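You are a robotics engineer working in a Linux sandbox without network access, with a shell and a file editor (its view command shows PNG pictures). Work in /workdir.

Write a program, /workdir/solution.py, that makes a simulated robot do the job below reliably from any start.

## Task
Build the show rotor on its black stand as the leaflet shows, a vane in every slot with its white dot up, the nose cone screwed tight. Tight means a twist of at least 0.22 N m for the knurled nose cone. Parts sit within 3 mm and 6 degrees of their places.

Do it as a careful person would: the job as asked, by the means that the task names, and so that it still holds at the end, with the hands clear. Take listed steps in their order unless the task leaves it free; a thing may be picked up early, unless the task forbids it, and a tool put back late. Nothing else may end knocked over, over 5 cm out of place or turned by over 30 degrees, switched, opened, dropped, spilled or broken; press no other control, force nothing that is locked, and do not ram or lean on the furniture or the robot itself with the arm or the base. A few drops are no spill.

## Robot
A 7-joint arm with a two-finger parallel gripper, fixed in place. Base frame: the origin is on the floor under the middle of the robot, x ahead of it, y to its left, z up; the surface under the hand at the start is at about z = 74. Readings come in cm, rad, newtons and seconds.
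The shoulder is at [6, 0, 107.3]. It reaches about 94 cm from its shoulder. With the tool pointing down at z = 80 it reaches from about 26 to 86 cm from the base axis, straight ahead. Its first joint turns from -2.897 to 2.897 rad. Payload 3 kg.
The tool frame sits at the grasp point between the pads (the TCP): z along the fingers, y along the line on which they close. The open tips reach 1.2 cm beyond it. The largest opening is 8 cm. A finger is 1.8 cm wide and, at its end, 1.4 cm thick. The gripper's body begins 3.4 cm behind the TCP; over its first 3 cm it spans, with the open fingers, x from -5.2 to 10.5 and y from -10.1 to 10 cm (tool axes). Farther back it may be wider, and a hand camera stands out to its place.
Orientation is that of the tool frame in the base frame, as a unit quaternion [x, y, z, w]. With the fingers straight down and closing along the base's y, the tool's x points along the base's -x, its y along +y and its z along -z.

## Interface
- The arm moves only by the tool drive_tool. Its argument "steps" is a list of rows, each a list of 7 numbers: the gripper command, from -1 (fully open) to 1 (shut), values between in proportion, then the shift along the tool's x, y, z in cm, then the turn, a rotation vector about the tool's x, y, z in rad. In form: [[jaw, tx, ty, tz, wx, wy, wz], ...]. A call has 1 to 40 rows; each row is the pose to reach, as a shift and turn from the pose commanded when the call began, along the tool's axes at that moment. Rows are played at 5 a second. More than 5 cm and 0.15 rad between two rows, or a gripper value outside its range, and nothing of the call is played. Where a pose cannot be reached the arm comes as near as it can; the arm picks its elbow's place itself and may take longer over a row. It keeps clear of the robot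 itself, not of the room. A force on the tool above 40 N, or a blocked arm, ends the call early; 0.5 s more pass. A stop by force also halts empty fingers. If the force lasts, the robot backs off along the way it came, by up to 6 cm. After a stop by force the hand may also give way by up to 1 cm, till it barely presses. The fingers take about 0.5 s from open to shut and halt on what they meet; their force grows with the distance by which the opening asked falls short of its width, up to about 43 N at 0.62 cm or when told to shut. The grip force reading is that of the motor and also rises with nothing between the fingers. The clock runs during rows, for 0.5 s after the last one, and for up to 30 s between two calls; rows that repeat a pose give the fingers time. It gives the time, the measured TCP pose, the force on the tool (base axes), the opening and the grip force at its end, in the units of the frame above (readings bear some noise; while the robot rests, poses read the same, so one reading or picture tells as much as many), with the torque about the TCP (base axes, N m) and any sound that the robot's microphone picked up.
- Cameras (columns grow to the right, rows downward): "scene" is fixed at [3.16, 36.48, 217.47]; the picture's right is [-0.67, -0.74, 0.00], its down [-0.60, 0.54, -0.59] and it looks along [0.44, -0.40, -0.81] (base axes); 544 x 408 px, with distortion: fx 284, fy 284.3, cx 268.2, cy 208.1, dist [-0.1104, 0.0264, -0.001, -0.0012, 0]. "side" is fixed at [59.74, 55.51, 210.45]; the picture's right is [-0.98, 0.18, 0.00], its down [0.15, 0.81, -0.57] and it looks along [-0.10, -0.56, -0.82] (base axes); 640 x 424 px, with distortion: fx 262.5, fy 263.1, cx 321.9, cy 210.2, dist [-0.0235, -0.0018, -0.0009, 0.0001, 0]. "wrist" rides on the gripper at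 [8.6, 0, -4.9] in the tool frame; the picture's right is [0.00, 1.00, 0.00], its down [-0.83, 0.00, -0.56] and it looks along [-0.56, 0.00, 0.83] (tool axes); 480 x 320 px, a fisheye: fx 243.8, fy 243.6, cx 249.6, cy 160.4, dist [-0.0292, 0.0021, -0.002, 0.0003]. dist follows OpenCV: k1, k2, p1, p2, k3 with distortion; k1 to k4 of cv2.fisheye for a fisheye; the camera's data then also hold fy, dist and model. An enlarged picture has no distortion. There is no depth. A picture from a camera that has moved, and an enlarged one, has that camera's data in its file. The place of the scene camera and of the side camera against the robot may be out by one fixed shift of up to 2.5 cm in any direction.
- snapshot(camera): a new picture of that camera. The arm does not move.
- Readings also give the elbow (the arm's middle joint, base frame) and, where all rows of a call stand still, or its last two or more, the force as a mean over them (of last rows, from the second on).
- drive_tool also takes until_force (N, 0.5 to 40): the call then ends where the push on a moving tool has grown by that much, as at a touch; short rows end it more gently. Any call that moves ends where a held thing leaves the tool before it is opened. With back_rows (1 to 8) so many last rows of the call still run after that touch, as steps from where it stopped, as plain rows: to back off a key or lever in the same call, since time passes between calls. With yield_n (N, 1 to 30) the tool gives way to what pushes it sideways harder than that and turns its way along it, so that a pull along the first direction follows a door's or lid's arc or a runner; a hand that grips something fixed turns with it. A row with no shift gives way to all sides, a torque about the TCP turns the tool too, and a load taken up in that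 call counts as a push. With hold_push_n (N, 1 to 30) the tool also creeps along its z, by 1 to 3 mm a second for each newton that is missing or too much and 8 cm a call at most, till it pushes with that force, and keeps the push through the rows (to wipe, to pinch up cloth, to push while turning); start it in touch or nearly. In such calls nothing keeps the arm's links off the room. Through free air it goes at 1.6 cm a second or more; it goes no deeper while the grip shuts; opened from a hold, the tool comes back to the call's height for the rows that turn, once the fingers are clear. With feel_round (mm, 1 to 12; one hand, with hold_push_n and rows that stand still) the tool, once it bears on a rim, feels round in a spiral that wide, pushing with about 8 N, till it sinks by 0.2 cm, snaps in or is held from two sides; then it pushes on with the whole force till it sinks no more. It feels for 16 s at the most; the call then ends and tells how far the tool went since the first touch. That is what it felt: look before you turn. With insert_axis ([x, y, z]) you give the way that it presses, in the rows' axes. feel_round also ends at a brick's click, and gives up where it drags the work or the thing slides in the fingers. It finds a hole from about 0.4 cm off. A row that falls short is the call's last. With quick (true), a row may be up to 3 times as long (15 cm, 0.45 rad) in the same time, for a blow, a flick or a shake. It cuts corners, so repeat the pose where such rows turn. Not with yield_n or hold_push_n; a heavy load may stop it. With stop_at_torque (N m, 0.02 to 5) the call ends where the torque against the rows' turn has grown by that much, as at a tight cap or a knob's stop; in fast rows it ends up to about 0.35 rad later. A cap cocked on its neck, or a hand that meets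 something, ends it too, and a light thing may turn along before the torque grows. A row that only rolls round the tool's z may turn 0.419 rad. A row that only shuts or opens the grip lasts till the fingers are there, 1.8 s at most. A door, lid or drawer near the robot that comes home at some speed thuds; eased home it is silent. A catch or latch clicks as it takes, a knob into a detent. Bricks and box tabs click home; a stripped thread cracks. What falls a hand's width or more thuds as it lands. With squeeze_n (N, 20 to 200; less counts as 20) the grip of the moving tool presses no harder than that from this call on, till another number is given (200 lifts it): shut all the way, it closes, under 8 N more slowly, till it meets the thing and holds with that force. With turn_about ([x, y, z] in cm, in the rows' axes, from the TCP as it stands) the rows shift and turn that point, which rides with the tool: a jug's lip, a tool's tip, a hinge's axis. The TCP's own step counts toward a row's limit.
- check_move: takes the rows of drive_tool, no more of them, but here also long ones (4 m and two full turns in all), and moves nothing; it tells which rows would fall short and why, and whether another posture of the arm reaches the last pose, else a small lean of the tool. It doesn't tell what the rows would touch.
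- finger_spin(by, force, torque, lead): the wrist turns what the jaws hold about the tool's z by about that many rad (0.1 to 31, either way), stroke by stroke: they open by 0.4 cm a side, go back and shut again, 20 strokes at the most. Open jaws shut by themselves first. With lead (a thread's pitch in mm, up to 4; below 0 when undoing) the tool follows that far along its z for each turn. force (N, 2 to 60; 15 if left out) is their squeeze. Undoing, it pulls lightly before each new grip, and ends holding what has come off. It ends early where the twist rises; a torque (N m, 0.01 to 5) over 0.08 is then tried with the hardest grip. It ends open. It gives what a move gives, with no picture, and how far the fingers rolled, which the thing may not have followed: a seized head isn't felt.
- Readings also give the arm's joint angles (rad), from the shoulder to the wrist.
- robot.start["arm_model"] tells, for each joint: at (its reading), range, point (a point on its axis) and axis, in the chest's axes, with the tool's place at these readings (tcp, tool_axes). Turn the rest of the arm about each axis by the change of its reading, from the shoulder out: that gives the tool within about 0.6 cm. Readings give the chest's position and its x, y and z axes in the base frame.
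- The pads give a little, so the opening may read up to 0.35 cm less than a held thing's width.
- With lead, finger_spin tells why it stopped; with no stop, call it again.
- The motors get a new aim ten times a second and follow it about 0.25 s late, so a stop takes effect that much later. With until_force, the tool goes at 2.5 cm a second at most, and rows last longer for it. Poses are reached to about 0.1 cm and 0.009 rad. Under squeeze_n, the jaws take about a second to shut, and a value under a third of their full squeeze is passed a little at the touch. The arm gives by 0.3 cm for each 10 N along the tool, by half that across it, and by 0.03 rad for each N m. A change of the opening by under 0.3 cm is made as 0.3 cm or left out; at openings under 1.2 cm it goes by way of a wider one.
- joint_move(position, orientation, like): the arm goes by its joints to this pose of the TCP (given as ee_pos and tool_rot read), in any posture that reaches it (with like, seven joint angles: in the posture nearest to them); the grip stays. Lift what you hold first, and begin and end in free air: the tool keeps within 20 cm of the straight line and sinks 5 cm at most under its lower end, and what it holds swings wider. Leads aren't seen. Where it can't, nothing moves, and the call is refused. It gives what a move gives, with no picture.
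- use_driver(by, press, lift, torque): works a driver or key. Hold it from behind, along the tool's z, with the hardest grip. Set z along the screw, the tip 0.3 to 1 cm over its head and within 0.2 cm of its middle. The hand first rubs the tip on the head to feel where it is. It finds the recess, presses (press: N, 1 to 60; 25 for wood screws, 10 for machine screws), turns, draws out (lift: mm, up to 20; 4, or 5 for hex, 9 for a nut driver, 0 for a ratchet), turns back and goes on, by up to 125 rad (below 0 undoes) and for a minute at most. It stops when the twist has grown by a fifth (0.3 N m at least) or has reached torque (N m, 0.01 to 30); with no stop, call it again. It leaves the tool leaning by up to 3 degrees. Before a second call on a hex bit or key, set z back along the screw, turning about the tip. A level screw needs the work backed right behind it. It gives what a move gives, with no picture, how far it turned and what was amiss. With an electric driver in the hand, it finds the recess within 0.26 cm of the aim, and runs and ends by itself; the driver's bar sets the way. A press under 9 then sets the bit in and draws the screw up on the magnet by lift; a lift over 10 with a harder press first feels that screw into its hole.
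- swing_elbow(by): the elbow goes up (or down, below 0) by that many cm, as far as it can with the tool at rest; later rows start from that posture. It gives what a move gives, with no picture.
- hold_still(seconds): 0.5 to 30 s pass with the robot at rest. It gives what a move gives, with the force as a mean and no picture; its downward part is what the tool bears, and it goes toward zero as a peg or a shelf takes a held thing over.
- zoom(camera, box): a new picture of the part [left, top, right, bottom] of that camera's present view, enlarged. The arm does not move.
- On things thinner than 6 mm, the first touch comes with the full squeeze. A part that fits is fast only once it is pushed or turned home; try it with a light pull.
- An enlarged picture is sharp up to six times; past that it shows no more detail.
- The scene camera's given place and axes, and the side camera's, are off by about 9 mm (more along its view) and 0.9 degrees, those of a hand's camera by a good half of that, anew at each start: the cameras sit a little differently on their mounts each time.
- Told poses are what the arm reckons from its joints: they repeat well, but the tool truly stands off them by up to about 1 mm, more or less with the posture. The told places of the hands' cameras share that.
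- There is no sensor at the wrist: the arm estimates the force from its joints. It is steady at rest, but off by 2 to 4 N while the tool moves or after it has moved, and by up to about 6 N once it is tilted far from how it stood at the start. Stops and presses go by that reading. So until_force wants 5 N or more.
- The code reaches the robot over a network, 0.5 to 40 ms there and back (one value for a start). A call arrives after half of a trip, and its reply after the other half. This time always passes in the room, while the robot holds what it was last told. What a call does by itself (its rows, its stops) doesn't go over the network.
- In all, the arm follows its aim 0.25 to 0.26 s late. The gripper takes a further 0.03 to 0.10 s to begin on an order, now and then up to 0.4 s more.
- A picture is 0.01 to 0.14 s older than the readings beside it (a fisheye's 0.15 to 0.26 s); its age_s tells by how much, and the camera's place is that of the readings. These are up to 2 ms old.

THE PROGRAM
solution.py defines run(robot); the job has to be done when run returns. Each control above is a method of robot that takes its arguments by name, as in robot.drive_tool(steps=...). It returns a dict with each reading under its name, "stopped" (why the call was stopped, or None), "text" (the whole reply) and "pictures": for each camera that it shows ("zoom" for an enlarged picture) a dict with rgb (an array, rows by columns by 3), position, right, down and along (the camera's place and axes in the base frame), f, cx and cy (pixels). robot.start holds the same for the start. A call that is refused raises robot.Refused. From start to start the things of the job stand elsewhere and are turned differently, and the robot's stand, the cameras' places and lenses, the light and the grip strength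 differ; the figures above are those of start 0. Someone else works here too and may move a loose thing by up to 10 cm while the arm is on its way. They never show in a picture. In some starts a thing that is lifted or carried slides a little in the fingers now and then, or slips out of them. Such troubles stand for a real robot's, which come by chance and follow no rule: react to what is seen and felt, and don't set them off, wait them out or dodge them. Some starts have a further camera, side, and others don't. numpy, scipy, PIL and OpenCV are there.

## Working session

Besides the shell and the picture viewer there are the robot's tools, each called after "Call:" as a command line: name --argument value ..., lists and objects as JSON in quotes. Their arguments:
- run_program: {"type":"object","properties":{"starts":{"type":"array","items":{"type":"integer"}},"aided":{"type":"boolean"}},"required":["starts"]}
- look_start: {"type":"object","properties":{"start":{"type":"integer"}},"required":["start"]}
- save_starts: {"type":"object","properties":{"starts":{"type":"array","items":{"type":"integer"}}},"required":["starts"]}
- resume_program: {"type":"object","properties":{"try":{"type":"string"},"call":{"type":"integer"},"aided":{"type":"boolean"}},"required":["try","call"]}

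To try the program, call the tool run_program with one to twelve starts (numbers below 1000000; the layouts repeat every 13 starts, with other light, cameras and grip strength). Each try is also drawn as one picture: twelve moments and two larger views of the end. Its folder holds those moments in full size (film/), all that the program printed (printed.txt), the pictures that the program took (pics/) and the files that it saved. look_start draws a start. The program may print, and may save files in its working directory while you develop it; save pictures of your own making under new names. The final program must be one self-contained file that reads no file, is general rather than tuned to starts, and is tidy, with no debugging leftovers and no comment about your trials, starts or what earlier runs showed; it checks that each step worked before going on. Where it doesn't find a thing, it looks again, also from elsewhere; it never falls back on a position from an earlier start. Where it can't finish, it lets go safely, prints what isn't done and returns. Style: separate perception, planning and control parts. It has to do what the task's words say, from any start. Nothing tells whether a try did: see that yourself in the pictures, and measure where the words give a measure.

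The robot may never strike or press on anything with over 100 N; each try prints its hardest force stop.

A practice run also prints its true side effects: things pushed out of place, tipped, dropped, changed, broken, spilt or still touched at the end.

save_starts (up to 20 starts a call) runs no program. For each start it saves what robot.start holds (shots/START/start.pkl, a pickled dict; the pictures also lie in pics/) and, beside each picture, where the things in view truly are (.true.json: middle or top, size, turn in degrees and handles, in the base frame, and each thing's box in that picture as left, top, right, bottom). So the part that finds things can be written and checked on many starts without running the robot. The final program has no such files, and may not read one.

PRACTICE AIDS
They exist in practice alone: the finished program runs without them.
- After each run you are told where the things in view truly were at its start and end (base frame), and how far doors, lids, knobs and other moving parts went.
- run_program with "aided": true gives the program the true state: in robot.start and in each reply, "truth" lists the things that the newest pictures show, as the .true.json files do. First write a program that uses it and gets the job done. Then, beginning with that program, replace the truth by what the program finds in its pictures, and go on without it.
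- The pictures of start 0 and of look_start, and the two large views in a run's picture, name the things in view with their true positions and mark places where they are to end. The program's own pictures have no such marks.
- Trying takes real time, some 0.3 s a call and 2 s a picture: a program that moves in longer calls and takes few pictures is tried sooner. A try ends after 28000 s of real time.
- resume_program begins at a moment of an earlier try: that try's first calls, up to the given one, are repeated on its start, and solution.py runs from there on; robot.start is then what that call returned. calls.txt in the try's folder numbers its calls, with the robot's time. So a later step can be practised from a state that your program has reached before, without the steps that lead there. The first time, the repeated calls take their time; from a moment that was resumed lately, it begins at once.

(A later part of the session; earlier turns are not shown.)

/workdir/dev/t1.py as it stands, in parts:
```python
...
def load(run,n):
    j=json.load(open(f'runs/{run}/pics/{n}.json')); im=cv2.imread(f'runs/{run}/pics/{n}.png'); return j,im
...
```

View /workdir/v.png

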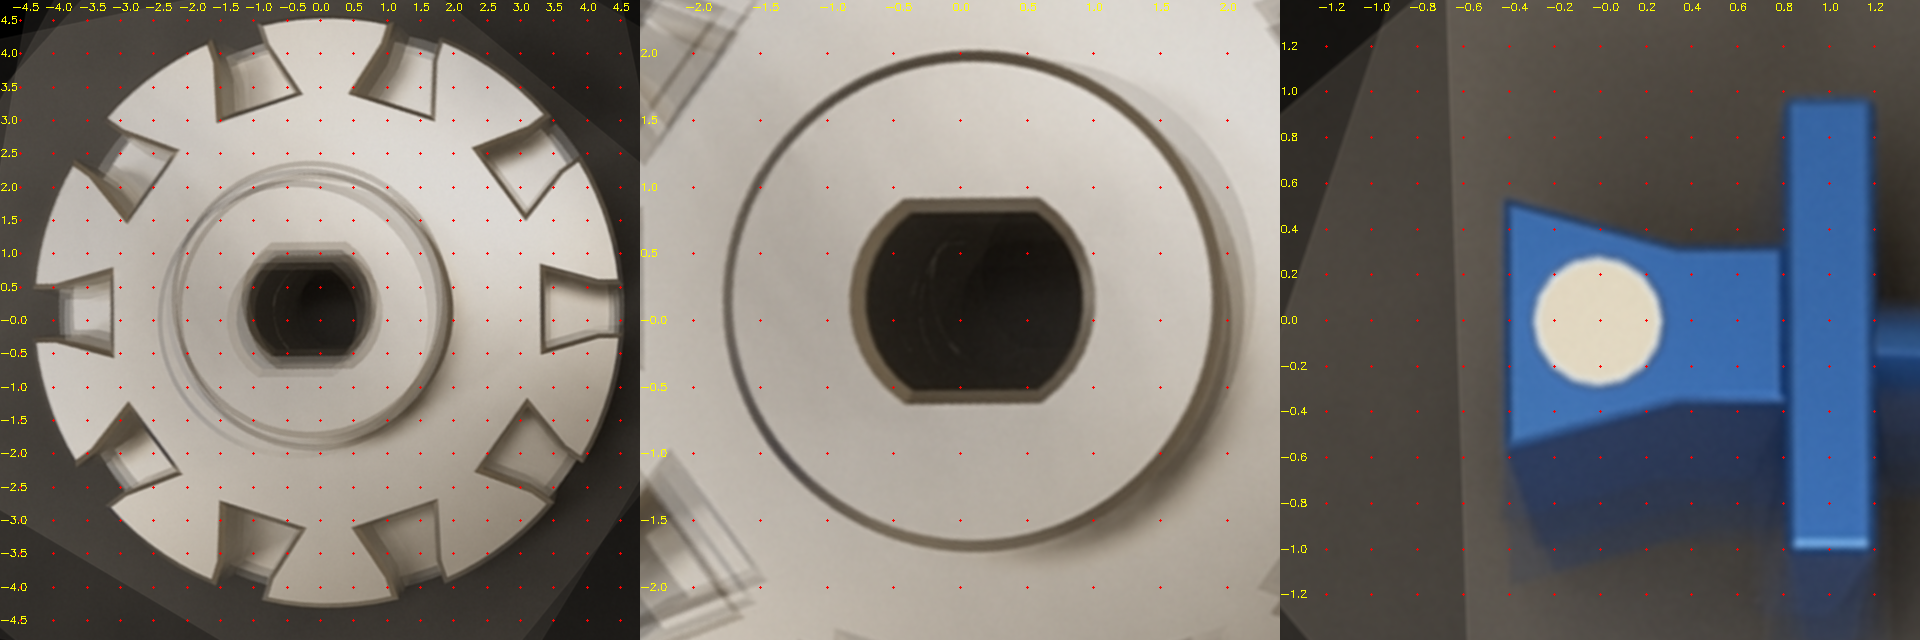

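```bash
cd /workdir; cat > dev/meas.py <<'EOF'
"""offline shape measurement: edge based bundle adjustment with shape parameters"""
import pickle, numpy as np, cv2
from scipy.spatial.transform import Rotation as Rot
from scipy.optimize import least_squares
def unit(v): return v/np.maximum(np.linalg.norm(v,axis=-1,keepdims=True),1e-12)
def camR(w):
    R=np.column_stack([w['right'],w['down'],w['along']]); u,s,vt=np.linalg.svd(R); return u@vt
def ring(xy,z): return np.column_stack([xy,np.full(len(xy),z)])
def circle(r,n=48,c=(0,0)):
    a=np.arange(n)*2*np.pi/n; return np.column_stack([c[0]+r*np.cos(a),c[1]+r*np.sin(a)])
def lathe(prof,n=48,c=(0,0)): return np.array([ring(circle(r,n,c),z) for r,z in prof])
def mirror(h): h=np.array(h,float); return np.vstack([h*[1,-1],h[::-1]])
def inset(xy,d):
    e=unit(np.roll(xy,-1,0)-xy); n=np.column_stack([-e[:,1],e[:,0]]); m=n+np.roll(n,1,0)
    return xy+d*m/(1+np.sum(n*np.roll(n,1,0),1))[:,None]
def dd(r,h,n=12):
    a0=np.arcsin(h/r); a=np.linspace(-a0,a0,n); p=np.column_stack([r*np.cos(a),r*np.sin(a)]); return np.vstack([p,-p])
def build(lofts):
    E=[];NA=[];NB=[];T=[];TN=[];TW=[]
    for rings,caps in lofts:
        a=rings[:-1];b=np.roll(a,-1,1);d=rings[1:];c=np.roll(d,-1,1)
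        n=unit(np.cross(c-a,d-b))
        for t in ((a,b,c),(a,c,d)):
            T.append(np.stack(t,2).reshape(-1,3,3));TN.append(n.reshape(-1,3));TW.append(np.ones(n.size//3))
        ends=[]
        for r,sg,on in ((rings[0],-1,caps[0]),(rings[-1],1,caps[1])):
            m=r.mean(0); cr=np.cross(r-m,np.roll(r,-1,0)-m); nn=unit(cr.sum(0)); ends.append(np.tile(nn*sg,(1,len(r),1)))
            if on:
                T.append(np.stack([np.tile(m,(len(r),1)),r,np.roll(r,-1,0)],1));TN.append(ends[-1][0]);TW.append(np.sign(cr@nn))
        E.append(np.stack([a,d],2).reshape(-1,2,3));NA.append(n.reshape(-1,3));NB.append(np.roll(n,1,1).reshape(-1,3))
        nn=np.concatenate([ends[0] if caps[0] else -n[:1],n,ends[1] if caps[1] else -n[-1:]])
        E.append(np.stack([rings,np.roll(rings,-1,1)],2).reshape(-1,2,3));NA.append(nn[:-1].reshape(-1,3));NB.append(nn[1:].reshape(-1,3))
    return [np.concatenate(x) for x in (E,NA,NB,T,TN,TW)]
def hidden(P,eye,T,TN,TW,eps=0.03):
    f=np.einsum('ij,ij->i',eye-T[:,0],TN)>0; T=T[f]-eye; W=TW[f]
    D=P-eye; L=np.linalg.norm(D,axis=1); D=D/L[:,None]
    c0,c1,c2=np.cross(T[:,1],T[:,2]),np.cross(T[:,2],T[:,0]),np.cross(T[:,0],T[:,1])
    det=np.einsum('ij,ij->i',T[:,0],c0); sg=np.sign(det)
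    u,v,w=D@(c0*sg[:,None]).T,D@(c1*sg[:,None]).T,D@(c2*sg[:,None]).T
    hit=(u>0)&(v>0)&(w>0)&(np.abs(det)<(L[:,None]-eps)*(u+v+w))
    return hit@W>0.5
def samples(mesh,eye,gap=0.12,crease=0.85):
    E,NA,NB,T,TN,TW=mesh; v=eye-E.mean(1)
    fa,fb=np.einsum('ij,ij->i',v,NA)>0,np.einsum('ij,ij->i',v,NB)>0
    use=np.where((fa!=fb)|((fa|fb)&(np.einsum('ij,ij->i',NA,NB)<crease)))[0]
    ln=np.linalg.norm(E[use,1]-E[use,0],axis=1); k=np.maximum(1,np.round(ln/gap)).astype(int)
    idx=np.repeat(use,k); fr=np.concatenate([(np.arange(j)+.5)/j for j in k])
    P=E[idx,0]+fr[:,None]*(E[idx,1]-E[idx,0]); ok=~hidden(P,eye,T,TN,TW)
    return idx[ok],fr[ok],(fa!=fb)[idx[ok]]
def proj(w,R,p,P):
    q=(P-p)@R; return np.column_stack([w['cx']+w['f']*q[:,0]/q[:,2],w['cy']+w['f']*q[:,1]/q[:,2]])
def search(img,uv,n,sig,g0=3):
    reach=int(np.ceil(2.5*sig))+2; s=np.arange(-reach,reach+1.); t=n[:,::-1]*[1,-1]
    pr=0
    for k in (-1.5,0,1.5):
        xy=(uv[:,None]+s[None,:,None]*n[:,None]+k*t[:,None]).astype('f4'); pr=pr+cv2.remap(img,xy[...,0],xy[...,1],cv2.INTER_LINEAR,borderMode=cv2.BORDER_REPLICATE)/3
    g=np.linalg.norm(pr[:,2:]-pr[:,:-2],axis=2)/2; s=s[2:-2]; l,m,r=g[:,:-2],g[:,1:-1],g[:,2:]
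    sc=np.where((m>=l)&(m>r),m**2/(m**2+g0**2)*np.exp(-s**2/(2*sig**2)),0); j=sc.argmax(1); i=np.arange(len(j))
    off=s[j]+0.5*(l[i,j]-r[i,j])/np.minimum(l[i,j]-2*m[i,j]+r[i,j],-1e-6)*(sc[i,j]>0)
    return off,sc[i,j]
def ba(views,shape,par,free,poses,cal,sigs=(6,4,3,2,1.5,1.2),freecal=False,jit=0.012,draw=None,crop=None,gap=0.12):
    """views: (pic, pose index)"""
    imgs=[cv2.GaussianBlur(w['rgb'].astype('f4'),(0,0),0.7) for w,_ in views]
    nv=len(views); npz=len(poses)
    x=np.r_[[par[k] for k in free],np.ravel(poses),cal,np.zeros(3*nv)]; nf=len(free); x0=x.copy()
    cache={}
    def mesh(x):
        k=tuple(x[:nf])
        if k not in cache:
            if len(cache)>200: cache.clear()
            cache[k]=build(shape({**par,**dict(zip(free,x[:nf]))}))
        return cache[k]
    Rs=[camR(w) for w,_ in views]
    def cam(x,i):
        w,k=views[i]; c=x[nf+6*npz:nf+6*npz+6]; po=x[nf+6*k:nf+6*k+6]; j=x[nf+6*npz+6+3*i:][:3]
        p=w['position']+Rs[i]@c[:3]+j; R=Rs[i]@Rot.from_rotvec(c[3:]).as_matrix(); Ro=Rot.from_euler('xyz',po[3:]).as_matrix()
        return Ro.T@R,Ro.T@(p-po[:3])
    for sig in sigs:
        M=mesh(x); C=[]
        for i,(w,k) in enumerate(views):
            R,p=cam(x,i); idx,fr,sil=samples(M,p,gap); E=M[0]; P=E[idx,0]+fr[:,None]*(E[idx,1]-E[idx,0])
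            uv=proj(w,R,p,P); t=unit(proj(w,R,p,P+0.01*unit(E[idx,1]-E[idx,0]))-uv); n=t[:,::-1]*[1,-1]
            ok=(uv>3).all(1)&(uv<476).all(1); idx,fr,uv,n=idx[ok],fr[ok],uv[ok],n[ok]
            off,wt=search(imgs[i],uv,n,sig); C.append((idx,fr,n,np.sum(uv*n,1)+off,np.sqrt(wt),uv,off))
        def res(x):
            E=mesh(x)[0]; r=[]
            for i,(idx,fr,n,d,wt,_,_) in enumerate(C):
                R,p=cam(x,i); r.append(wt*(np.sum(proj(views[i][0],R,p,E[idx,0]+fr[:,None]*(E[idx,1]-E[idx,0]))*n,1)-d))
            r.append(x[nf+6*npz+6:]/jit*2); r.append((x-x0)[:nf]*5); r.append((x-x0)[nf+6*npz:nf+6*npz+6]*(1 if freecal else 1e5))
            return np.concatenate(r)
        for it in range(2):
            r=res(x); J=np.column_stack([(res(x+1e-5*e)-r)/1e-5 for e in np.eye(len(x))]); x=x-np.linalg.solve(J.T@J+1e-3*np.eye(len(x)),J.T@r)
        print('sig',sig,'rms %.3f'%r.std(),'support %.2f'%np.mean(np.concatenate([c[4]**2 for c in C])))
    print({k:round(float(v),3) for k,v in zip(free,x[:nf])}); print('poses',np.round(x[nf:nf+6*npz].reshape(-1,6)*[1,1,1,57.3,57.3,57.3],3)); print('cal',np.round(x[nf+6*npz:][:6],4), 'jit',np.round(x[nf+6*npz+6:].std(),4))
    if draw:
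        out=[]
        for i in draw:
            o=views[i][0]['rgb'][...,::-1].copy(); o=cv2.resize(o,None,fx=2,fy=2,interpolation=cv2.INTER_CUBIC)
            for (u,v),wt in zip(C[i][5],C[i][4]): cv2.circle(o,(int((u*2+.5)*8),int((v*2+.5)*8)),8,(0,255,0) if wt>0.75 else (0,0,255),-1,cv2.LINE_AA,3)
            out.append(cv2.resize(o,(640,640),interpolation=cv2.INTER_AREA))
        cv2.imwrite('/workdir/v.png',np.vstack([np.hstack(out[i:i+3]) for i in range(0,len(out),3)]))
    return {**par,**dict(zip(free,x[:nf]))},x[nf:nf+6*npz].reshape(-1,6),x[nf+6*npz:][:6]
def rotz(xy,a): return xy@np.array([[np.cos(a),np.sin(a)],[-np.sin(a),np.cos(a)]])
def disc(p):
    R=p['R']; a0=np.arcsin(p['neck']/R); a=np.linspace(a0,np.pi/5-a0,7)
    s=np.vstack([[[p['rk'],-p['neck']],[p['ri'],-p['wi']],[p['ri'],p['wi']],[p['rk'],p['neck']]],np.column_stack([R*np.cos(a),R*np.sin(a)])])
    out=np.vstack([rotz(s,k*np.pi/5) for k in range(10)])
    body=np.array([ring(out,p['fl']),ring(out,p['h']-p['cz']),ring(inset(out,p['c']),p['h'])])
    floor=lathe([(R,0),(R,p['fl'])])
    bore=dd(p['br'],p['bh'],24); ang=np.linspace(-np.pi/2,np.pi/2,25)[:-1]+np.pi/48; cir=np.column_stack([np.cos(ang),np.sin(ang)]); cir=np.vstack([cir,-cir])
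    hub=np.array([ring(cir*p['hr'],p['h']),ring(cir*p['hr'],p['H']-p['hc']),ring(cir*(p['hr']-p['hc']),p['H']),ring(dd(p['br']+p['bc'],p['bh']+p['bc'],24),p['H']),ring(bore,p['H']-p['bc']),ring(bore,p['h'])])
    return [(body,(0,1)),(floor,(0,1)),(hub,(0,0))]
EOF
cat > dev/t4.py <<'EOF'
import sys; sys.path.insert(0,'dev')
from meas import *
L=pickle.load(open('runs/005_start0/log.pkl','rb')); cal=np.load('dev/cal0.npy')
V=[(l['pic'],0) for l in L if l['tag']=='disc']
par=dict(R=4.45,neck=0.37,rk=4.05,ri=3.28,wi=0.58,fl=0.3,h=2.2,c=0.06,cz=0.06,br=0.83,bh=0.67,bc=0.1,hr=1.87,hc=0.08,H=4.3)
par,po,cal=ba(V,disc,par,[],[[52.68,42.88,74,0,0,np.radians(79)]],cal,sigs=(5,3))
par,po,cal=ba(V,disc,par,[k for k in par if k!='H'],po,cal,sigs=(3,2,2,1.5,1.2,1.2),draw=[0,1,3])
EOF
time python3 dev/t4.py
```

```text
sig 5 rms 1.602 support 0.86
sig 3 rms 1.177 support 0.83
{}
poses [[52.686 42.909 73.947 -0.104 -0.095 79.325]]
cal [-0.0594  0.4237  0.1542 -0.007   0.0067 -0.0103] jit 0.0218
sig 3 rms 1.118 support 0.82
sig 2 rms 0.798 support 0.80
sig 2 rms 0.686 support 0.84
sig 1.5 rms 0.567 support 0.82
sig 1.2 rms 0.484 support 0.80
sig 1.2 rms 0.471 support 0.80
{'R': 4.494, 'neck': 0.372, 'rk': 4.086, 'ri': 3.293, 'wi': 0.588, 'fl': 0.286, 'h': 2.106, 'c': 0.077, 'cz': 0.214, 'br': 0.823, 'bh': 0.677, 'bc': 0.101, 'hr': 1.9, 'hc': 0.099}
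poses [[ 5.2687e+01  4.2913e+01  7.3944e+01 -7.0000e-02 -3.0000e-03  7.9479e+01]]
cal [-0.0594  0.4237  0.1542 -0.007   0.0067 -0.0103] jit 0.0108
real	0m14.180s
user	0m14.567s
sys	0m7.586s
```

View /workdir/v.png

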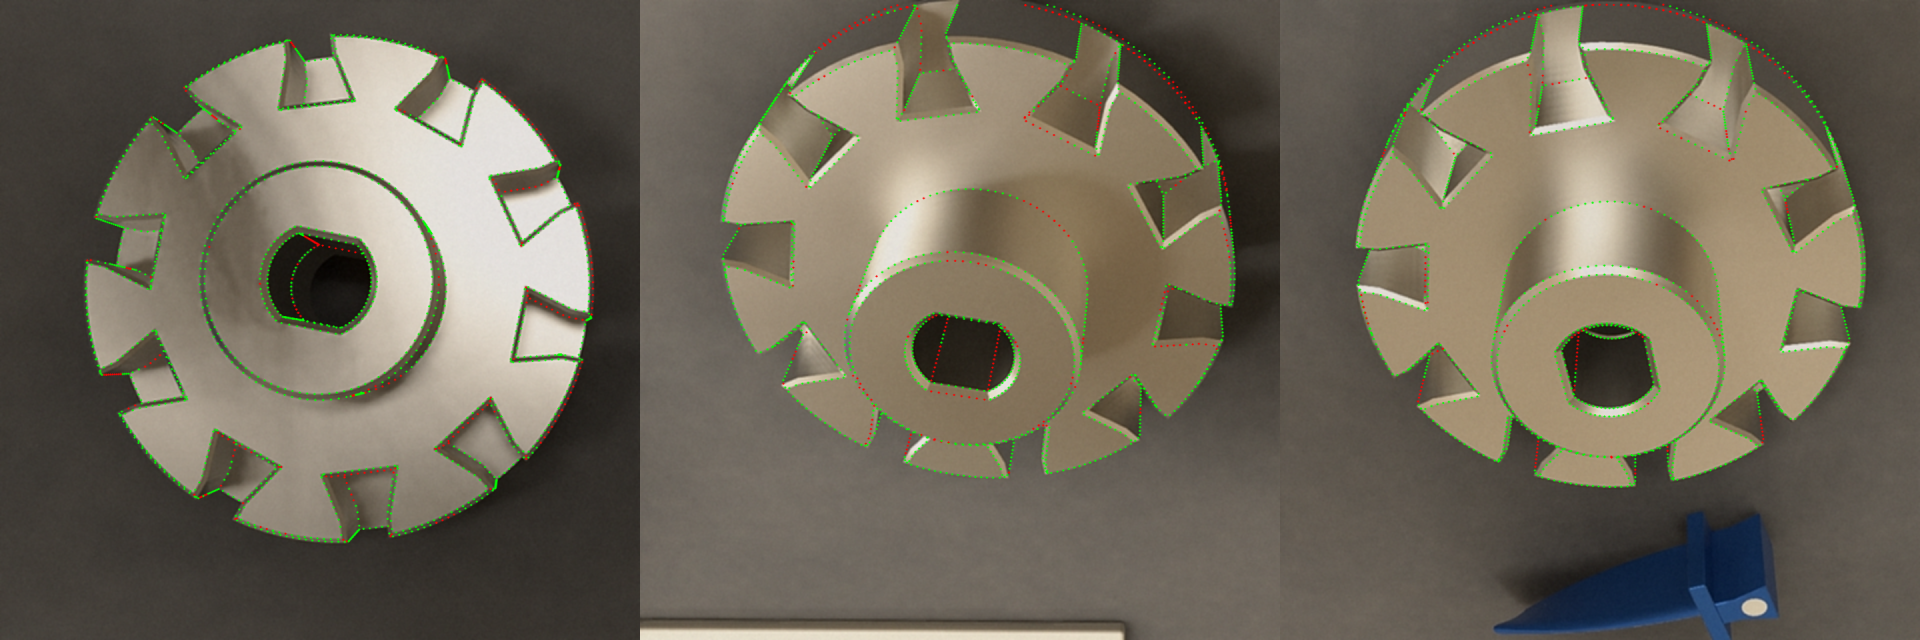

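```bash
cd /workdir; export OMP_NUM_THREADS=1 OPENBLAS_NUM_THREADS=1; cat >> dev/meas.py <<'EOF'
def vane(p):
    L=p['rl']
    root=mirror([(0,p['w0']),(p['xk'],p['wn']),(L,p['wn'])]); plat=mirror([(L,p['pw']),(L+p['pt'],p['pw'])])
    r=np.array([ring(inset(root,p['bc']),0),ring(root,p['bz']),ring(root,p['H'])])
    pl=np.array([ring(plat,p['pz0']),ring(plat,p['pz1'])])
    secs=[]
    u=(1-np.cos(np.linspace(0,np.pi,9)))/2
    for s in np.linspace(0,1,9):
        ch=p['c0']+(p['c1']-p['c0'])*s; th=p['t0']+(p['t1']-p['t0'])*s; tw=p['a0']+(p['a1']-p['a0'])*s+p['a2']*4*s*(1-s)
        half=th*(p['edge']+(1-p['edge'])*2*np.sqrt(u*(1-u))*(1+p['skew']*(1-2*u)))/2; cam=(p['m0']+(p['m1']-p['m0'])*s)*4*u*(1-u)
        zz=np.r_[u,u[::-1]]*ch-ch/2; yy=np.r_[cam+half,(cam-half)[::-1]]
        y=yy*np.cos(tw)-zz*np.sin(tw)+p['y0']+p['y1']*s; z=yy*np.sin(tw)+zz*np.cos(tw)+p['z0']+p['z1']*s
        secs.append(np.column_stack([np.full(len(y),L+p['pt']+s*(p['len']-L-p['pt'])),y,z]))
    dot=lathe([(p['dr'],p['H']),(p['dr'],p['H']+0.005)],20,(p['dx'],0))
    return [(r,(1,1)),(pl,(1,1)),(np.array(secs),(0,1)),(dot,(0,1))]
def stand(p):
    body=lathe([(p['R'],0),(p['R'],p['h']-p['c']),(p['R']-p['c'],p['h']),(p['pr'],p['h']),(p['pr'],p['f0']),(p['fr'],p['f0']),(p['fr'],p['f1']-p['fc']),(p['fr']-p['fc'],p['f1'])],64)
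    sh=np.array([ring(dd(p['sr'],p['sh']),p['f1']),ring(dd(p['sr'],p['sh']),p['s1']-p['sz']),ring(dd(p['sr']-p['sc'],p['sh']-p['sc']),p['s1'])])
    st=lathe([(p['tr'],p['s1']),(p['tr'],p['t1']-p['tc']),(p['tr']-p['tc'],p['t1'])],24)
    out=[(body,(0,1)),(sh,(0,1)),(st,(0,1))]
    for k in range(4):
        a=np.pi/4+k*np.pi/2+p['ba']; out.append((lathe([(p['bs'],p['h']),(p['bs'],p['h']+p['bh'])],16,(p['br']*np.cos(a),p['br']*np.sin(a))),(0,1)))
    return out
def plate(p):
    return [(lathe([(p['R'],0),(p['R'],p['h']-p['c']),(p['R']-p['c'],p['h']),(p['hr'],p['h']),(p['hr'],p['H']-p['hc']),(p['hr']-p['hc'],p['H']),(p['br']+p['bc'],p['H']),(p['br'],p['H']-p['bc'])],64),(0,0))]
EOF
cat > dev/t5.py <<'EOF'
import sys; sys.path.insert(0,'dev')
from meas import *
L=pickle.load(open('runs/005_start0/log.pkl','rb')); cal=np.load('dev/cal0.npy')
V=[(l['pic'],0) for l in L if l['tag']=='vane2']+[(l['pic'],1) for l in L if l['tag']=='vane']
par=dict(rl=1.22,w0=0.53,xk=0.76,wn=0.33,pw=1.0,pt=0.4,bc=0.02,bz=0.1,H=2.4,pz0=0.02,pz1=2.36,c0=2.0,c1=2.3,t0=0.35,t1=0.2,a0=0.1,a1=0.55,a2=0,edge=0.2,skew=0,m0=0.1,m1=0.1,y0=-0.05,y1=0,z0=1.2,z1=0,len=6.4,dr=0.28,dx=0.4)
po=[]
for d,yaw in (([52.541,51.14],-1),([46.829,10.301],133)):
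    a=np.radians(yaw); po.append([d[0]-0.44*np.cos(a),d[1]-0.44*np.sin(a),74,0,0.015,a])
best=None
par,po,cal=ba(V,vane,par,['a0','a1','m0','m1','y0','y1','c0','c1'],po,cal,sigs=(14,10,7,5,3))
par,po,cal=ba(V,vane,par,[k for k in par if k not in('H','edge')],po,cal,sigs=(3,3,2,2,1.5,1.2),draw=[1,3,10,11,12,15],gap=0.08)
pickle.dump(par,open('dev/vanepar.pkl','wb'))
EOF
time python3 dev/t5.py
```

```text
sig 14 rms 2.433 support 0.92
sig 10 rms 1.871 support 0.92
sig 7 rms 1.601 support 0.91
sig 5 rms 1.414 support 0.89
sig 3 rms 1.168 support 0.83
{'a0': -0.114, 'a1': 0.594, 'm0': 0.249, 'm1': 0.165, 'y0': -0.143, 'y1': 0.067, 'c0': 2.003, 'c1': 2.38}
poses [[ 5.20790e+01  5.11500e+01  7.39780e+01  2.30000e-02  1.48300e+00
  -8.52000e-01]
 [ 4.71510e+01  9.96300e+00  7.39890e+01 -1.76000e-01  1.68800e+00
   1.33133e+02]]
cal [-0.0594  0.4237  0.1542 -0.007   0.0067 -0.0103] jit 0.0094
sig 3 rms 1.059 support 0.81
sig 3 rms 1.025 support 0.85
sig 2 rms 0.850 support 0.79
sig 2 rms 0.838 support 0.80
sig 1.5 rms 0.702 support 0.75
sig 1.2 rms 0.605 support 0.70
{'rl': 1.241, 'w0': 0.552, 'xk': 0.735, 'wn': 0.326, 'pw': 0.983, 'pt': 0.367, 'bc': 0.051, 'bz': 0.052, 'pz0': 0.006, 'pz1': 2.384, 'c0': 2.196, 'c1': 2.328, 't0': 0.22, 't1': 0.097, 'a0': -0.029, 'a1': 0.664, 'a2': -0.107, 'skew': -1.683, 'm0': 0.266, 'm1': 0.253, 'y0': -0.126, 'y1': 0.043, 'z0': 1.179, 'z1': -0.03, 'len': 6.415, 'dr': 0.28, 'dx': 0.407}
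poses [[ 5.20750e+01  5.11470e+01  7.39710e+01  2.30000e-02  1.38900e+00
  -7.29000e-01]
 [ 4.71520e+01  9.96400e+00  7.39850e+01 -1.93000e-01  1.47800e+00
   1.33125e+02]]
cal [-0.0594  0.4237  0.1542 -0.007   0.0067 -0.0103] jit 0.0092
real	0m12.771s
user	0m11.626s
sys	0m1.170s
```

View /workdir/v.png

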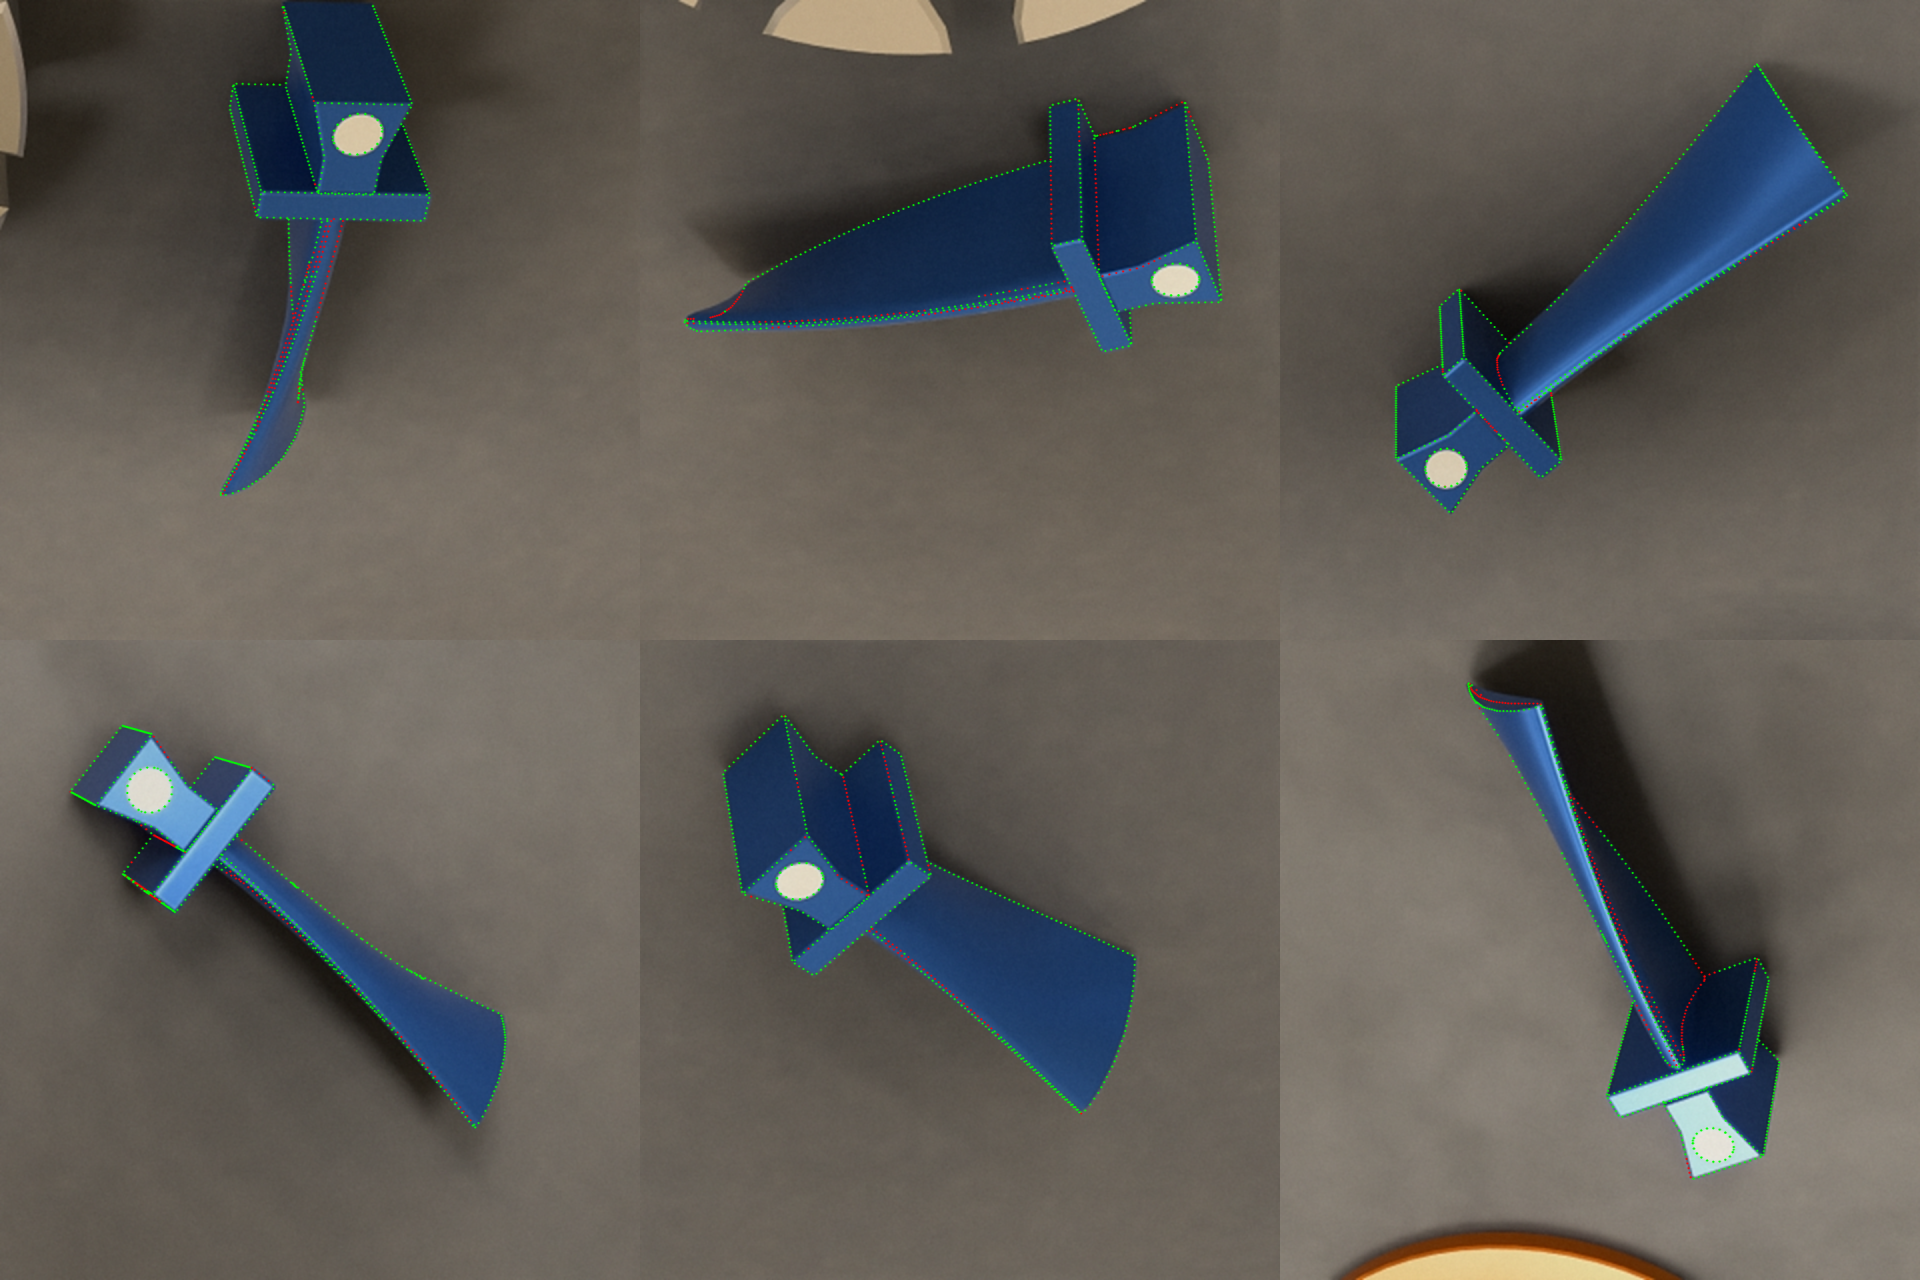

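```bash
cd /workdir; export OMP_NUM_THREADS=1 OPENBLAS_NUM_THREADS=1; cat >> dev/meas.py <<'EOF'
def vane2(p):
    L=p['rl']
    root=mirror([(0,p['w0']),(p['xk'],p['wn']),(L,p['wn'])]); plat=mirror([(L,p['pw']),(L+p['pt'],p['pw'])])
    r=np.array([ring(root,0),ring(root,p['H'])])
    pl=np.array([ring(plat,0),ring(plat,p['H'])])
    secs=[]
    u=np.array([0.0,0.1,0.25,0.4,0.55,0.7,0.82,0.91,0.97,0.997]); v=1-u
    naca=5*(0.2969*np.sqrt(v)-0.126*v-0.3516*v**2+0.2843*v**3-0.1015*v**4)
    for s in np.linspace(0,1,9):
        ch=p['c0']+(p['c1']-p['c0'])*s; th=p['t0']+(p['t1']-p['t0'])*s; tw=p['a0']+(p['a1']-p['a0'])*s+p['a2']*4*s*(1-s)
        half=th*naca+p['edge']; cam=(p['m0']+(p['m1']-p['m0'])*s)*4*u*(1-u)*(1+p['skew']*(2*u-1))
        zz=np.r_[u,u[::-1]]*ch-ch/2; yy=np.r_[cam+half,(cam-half)[::-1]]+p['y0']
        y=yy*np.cos(tw)-zz*np.sin(tw)+p['y1']*s; z=yy*np.sin(tw)+zz*np.cos(tw)+p['z0']+p['z1']*s
        secs.append(np.column_stack([np.full(len(y),L+p['pt']+s*(p['len']-L-p['pt'])),y,z]))
    dot=lathe([(p['dr'],p['H']),(p['dr'],p['H']+0.005)],20,(p['dx'],0))
    return [(r,(1,1)),(pl,(1,1)),(np.array(secs),(0,1)),(dot,(0,1))]
EOF
cat > dev/t5.py <<'EOF'
import sys; sys.path.insert(0,'dev')
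from meas import *
import meas
L=pickle.load(open('runs/005_start0/log.pkl','rb')); cal=np.load('dev/cal0.npy')
s0=meas.samples
meas.samples=lambda m,e,g: s0(m,e,g,0.2)
V=[(l['pic'],0) for l in L if l['tag']=='vane2']+[(l['pic'],1) for l in L if l['tag']=='vane']
par=dict(rl=1.24,w0=0.55,xk=0.75,wn=0.33,pw=1.0,pt=0.37,H=2.4,c0=2.2,c1=2.33,t0=0.33,t1=0.2,a0=-0.0,a1=0.66,a2=-0.1,edge=0.02,skew=0,m0=0.22,m1=0.22,y0=-0.11,y1=0,z0=1.2,z1=0,len=6.4,dr=0.28,dx=0.407)
po=[[52.075,51.147,73.97,0,0.024,np.radians(-0.73)],[47.152,9.964,73.985,0,0.025,np.radians(133.12)]]
par,po,cal=ba(V,vane2,par,[k for k in par if k not in('H',)],po,cal,sigs=(4,3,3,2,2,1.5,1.5,1.2),gap=0.08)
meas.samples=s0
V=[(l['pic'],0) for l in L if l['tag']=='plate']
par=dict(R=4.3,h=0.5,c=0.08,hr=2.4,H=2.1,hc=0.08,br=0.45,bc=0.01)
par,po,cal=ba(V,plate,par,['h','hr','br'],[[46.02,1.5,74,0,0,0]],cal,sigs=(12,8,5,3))
par,po,cal=ba(V,plate,par,[k for k in par if k not in('H','bc')],po,cal,sigs=(3,2,1.5,1.2),draw=[0,1,3]); a=cv2.imread('v.png')
V=[(l['pic'],0) for l in L if l['tag'] in('stand','shaft')]
par=dict(R=6.5,h=0.8,c=0.1,pr=2.0,f0=5.6,fr=2.9,f1=6.0,fc=0.05,sr=0.8,sh=0.65,s1=10.2,sz=0.15,sc=0.15,tr=0.4,t1=12.5,tc=0.08,ba=0,bs=0.4,bh=0.1,br=5.3)
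import __main__
def tri(tag,pts):
    A=[];b=[]
    W=[l['pic'] for l in L if l['tag']==tag]
    for i,(u,v) in pts.items():
        w=W[i];R=camR(w);p=w['position']+R@cal[:3];R=R@Rot.from_rotvec(cal[3:]).as_matrix();d=unit(R@[(u-w['cx'])/w['f'],(v-w['cy'])/w['f'],1]);M=np.eye(3)-np.outer(d,d);A.append(M);b.append(M@p)
    return np.linalg.lstsq(np.vstack(A),np.concatenate(b),rcond=None)[0]
ims=[l['pic']['rgb'][...,::-1] for l in L if l['tag']=='stand']
cv2.imwrite('v.png',np.vstack([a,np.hstack([ims[0],ims[1],ims[3],ims[6]])]))
EOF
time python3 dev/t5.py | grep -v sig
```

```text
{'rl': 1.239, 'w0': 0.552, 'xk': 0.718, 'wn': 0.322, 'pw': 0.983, 'pt': 0.366, 'c0': 2.287, 'c1': 2.291, 't0': 0.397, 't1': 0.27, 'a0': -0.014, 'a1': 0.657, 'a2': -0.138, 'edge': 0.014, 'skew': -0.108, 'm0': 0.158, 'm1': 0.149, 'y0': -0.099, 'y1': 0.016, 'z0': 1.191, 'z1': 0.01, 'len': 6.41, 'dr': 0.281, 'dx': 0.405}
poses [[ 5.20770e+01  5.11490e+01  7.39690e+01 -2.30000e-02  1.37400e+00
  -7.41000e-01]
 [ 4.71490e+01  9.96600e+00  7.39790e+01 -1.69000e-01  1.45800e+00
   1.33114e+02]]
cal [-0.0594  0.4237  0.1542 -0.007   0.0067 -0.0103] jit 0.0094
{'h': 0.485, 'hr': 2.38, 'br': 0.472}
poses [[46.109  1.635 74.325 -0.468  0.183 -1.241]]
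cal [-0.0594  0.4237  0.1542 -0.0071  0.0067 -0.0103] jit 0.0902
{'R': 4.327, 'h': 0.313, 'c': -0.014, 'hr': 2.37, 'hc': 0.029, 'br': 0.481}
poses [[46.096  1.573 74.171 -0.517  0.331 -0.637]]
cal [-0.0594  0.4237  0.1542 -0.0071  0.0067 -0.0103] jit 0.0232
real	0m13.274s
user	0m11.957s
sys	0m1.301s
```

View /workdir/v.png

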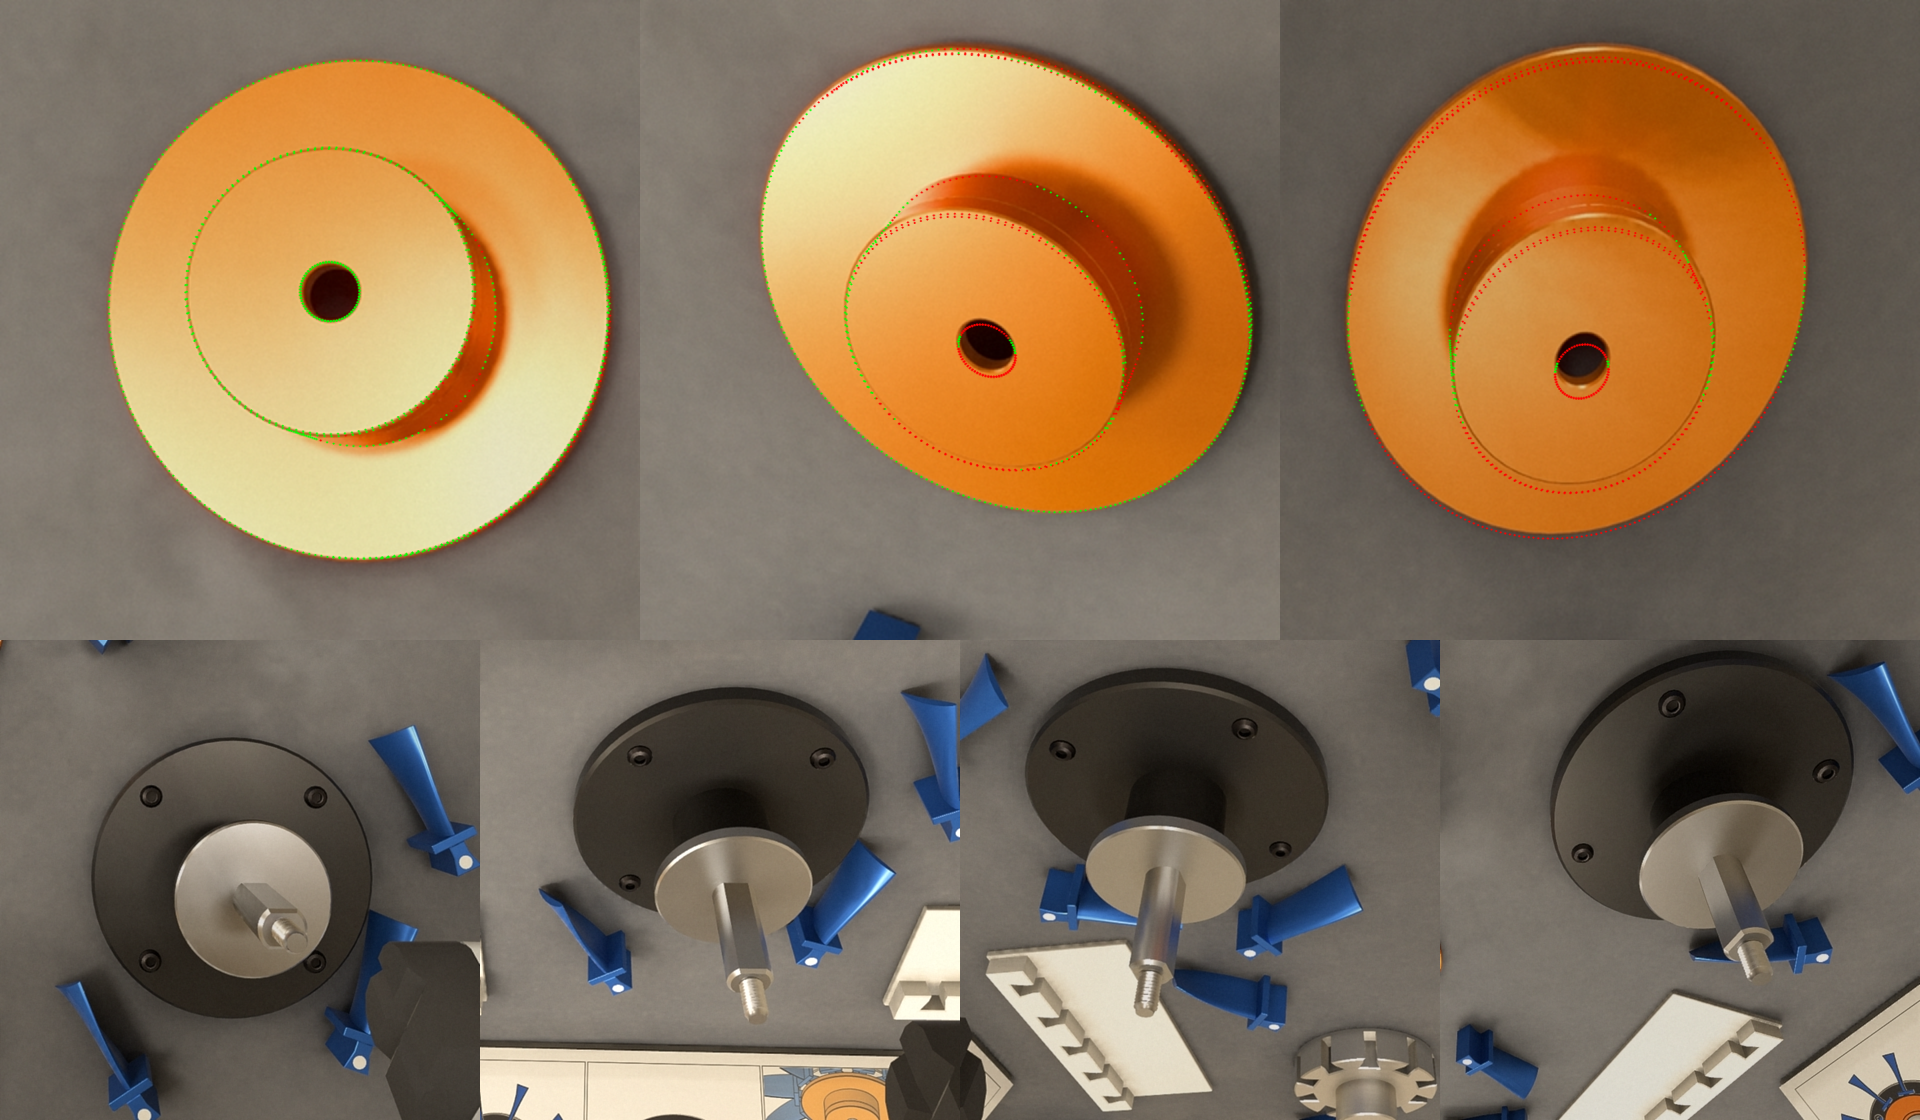

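```bash
cd /workdir; export OMP_NUM_THREADS=1 OPENBLAS_NUM_THREADS=1; cat > dev/t6.py <<'EOF'
import sys; sys.path.insert(0,'dev')
from meas import *
L=pickle.load(open('runs/005_start0/log.pkl','rb')); cal=np.load('dev/cal0.npy')
def tri(tag,pts):
    A=[];b=[]
    W=[l['pic'] for l in L if l['tag']==tag]
    for i,(u,v) in pts.items():
        w=W[i];R=camR(w);p=w['position']+R@cal[:3];R=R@Rot.from_rotvec(cal[3:]).as_matrix();d=unit(R@[(u-w['cx'])/w['f'],(v-w['cy'])/w['f'],1]);M=np.eye(3)-np.outer(d,d);A.append(M);b.append(M@p)
    return np.linalg.lstsq(np.vstack(A),np.concatenate(b),rcond=None)[0]
top=tri('stand',{0:(296,301),1:(277,376),3:(185,369),6:(317,331)}); print(top)
print(tri('stand',{0:(253,260),1:(253,248),3:(206,240),6:(281,222)}))
print(tri('stand',{0:(151,156),1:(159,115)}), tri('stand',{0:(315,156),1:(342,117)}))
print(tri('plate',{0:(248,219),1:(260,258),3:(226,270)}))
V=[(l['pic'],0) for l in L if l['tag'] in('stand','shaft')]
par=dict(R=6.0,h=0.8,c=0.1,pr=2.0,f0=5.0,fr=2.8,f1=5.4,fc=0.05,sr=0.8,sh=0.65,s1=9.7,sz=0.15,sc=0.15,tr=0.4,t1=top[2]-74,tc=0.08,ba=0,bs=0.45,bh=0.1,br=4.9)
f=tri('stand',{0:(253,260),1:(253,248),3:(206,240),6:(281,222)})[2]-74; par.update(f1=f,f0=f-0.4,s1=f+4.2)
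par,po,cal=ba(V,stand,par,['R','fr','f1','br','s1'],[[top[0],top[1],74,0,0,np.pi/2]],cal,sigs=(10,7,5,3),jit=0.002)
par,po,cal=ba(V,stand,par,[k for k in par if k not in('h',)],po,cal,sigs=(4,3,2,2,1.5,1.2),draw=[0,2,6,1,3,7],jit=0.005)
EOF
time python3 dev/t6.py | grep -v sig
```

```text
[57.384885   16.13413085 84.29756401]
[57.45790961 16.24278379 78.67153219]
[53.80456266 12.50497515 75.00203415] [53.75692096 19.66837795 75.05113107]
[46.07270995  1.54215504 76.00438179]
{'R': 6.19, 'fr': 2.986, 'f1': 4.826, 'br': 5.029, 's1': 8.954}
poses [[ 5.7438e+01  1.6111e+01  7.4095e+01 -1.1900e-01 -6.0000e-03  9.0142e+01]]
cal [-0.0594  0.4237  0.1542 -0.007   0.0067 -0.0103] jit 0.0024
{'R': 6.206, 'c': 0.151, 'pr': 1.976, 'f0': 4.259, 'fr': 2.998, 'f1': 4.818, 'fc': 0.071, 'sr': 0.802, 'sh': 0.652, 's1': 8.933, 'sz': 0.136, 'sc': 0.12, 'tr': 0.391, 't1': 10.337, 'tc': 0.091, 'ba': 0.004, 'bs': 0.46, 'bh': 0.054, 'br': 5.036}
poses [[ 5.7426e+01  1.6111e+01  7.4119e+01 -6.2000e-02 -1.4000e-02  9.0073e+01]]
cal [-0.0594  0.4237  0.1542 -0.007   0.0067 -0.0103] jit 0.0066
real	0m20.520s
user	0m15.843s
sys	0m4.675s
```

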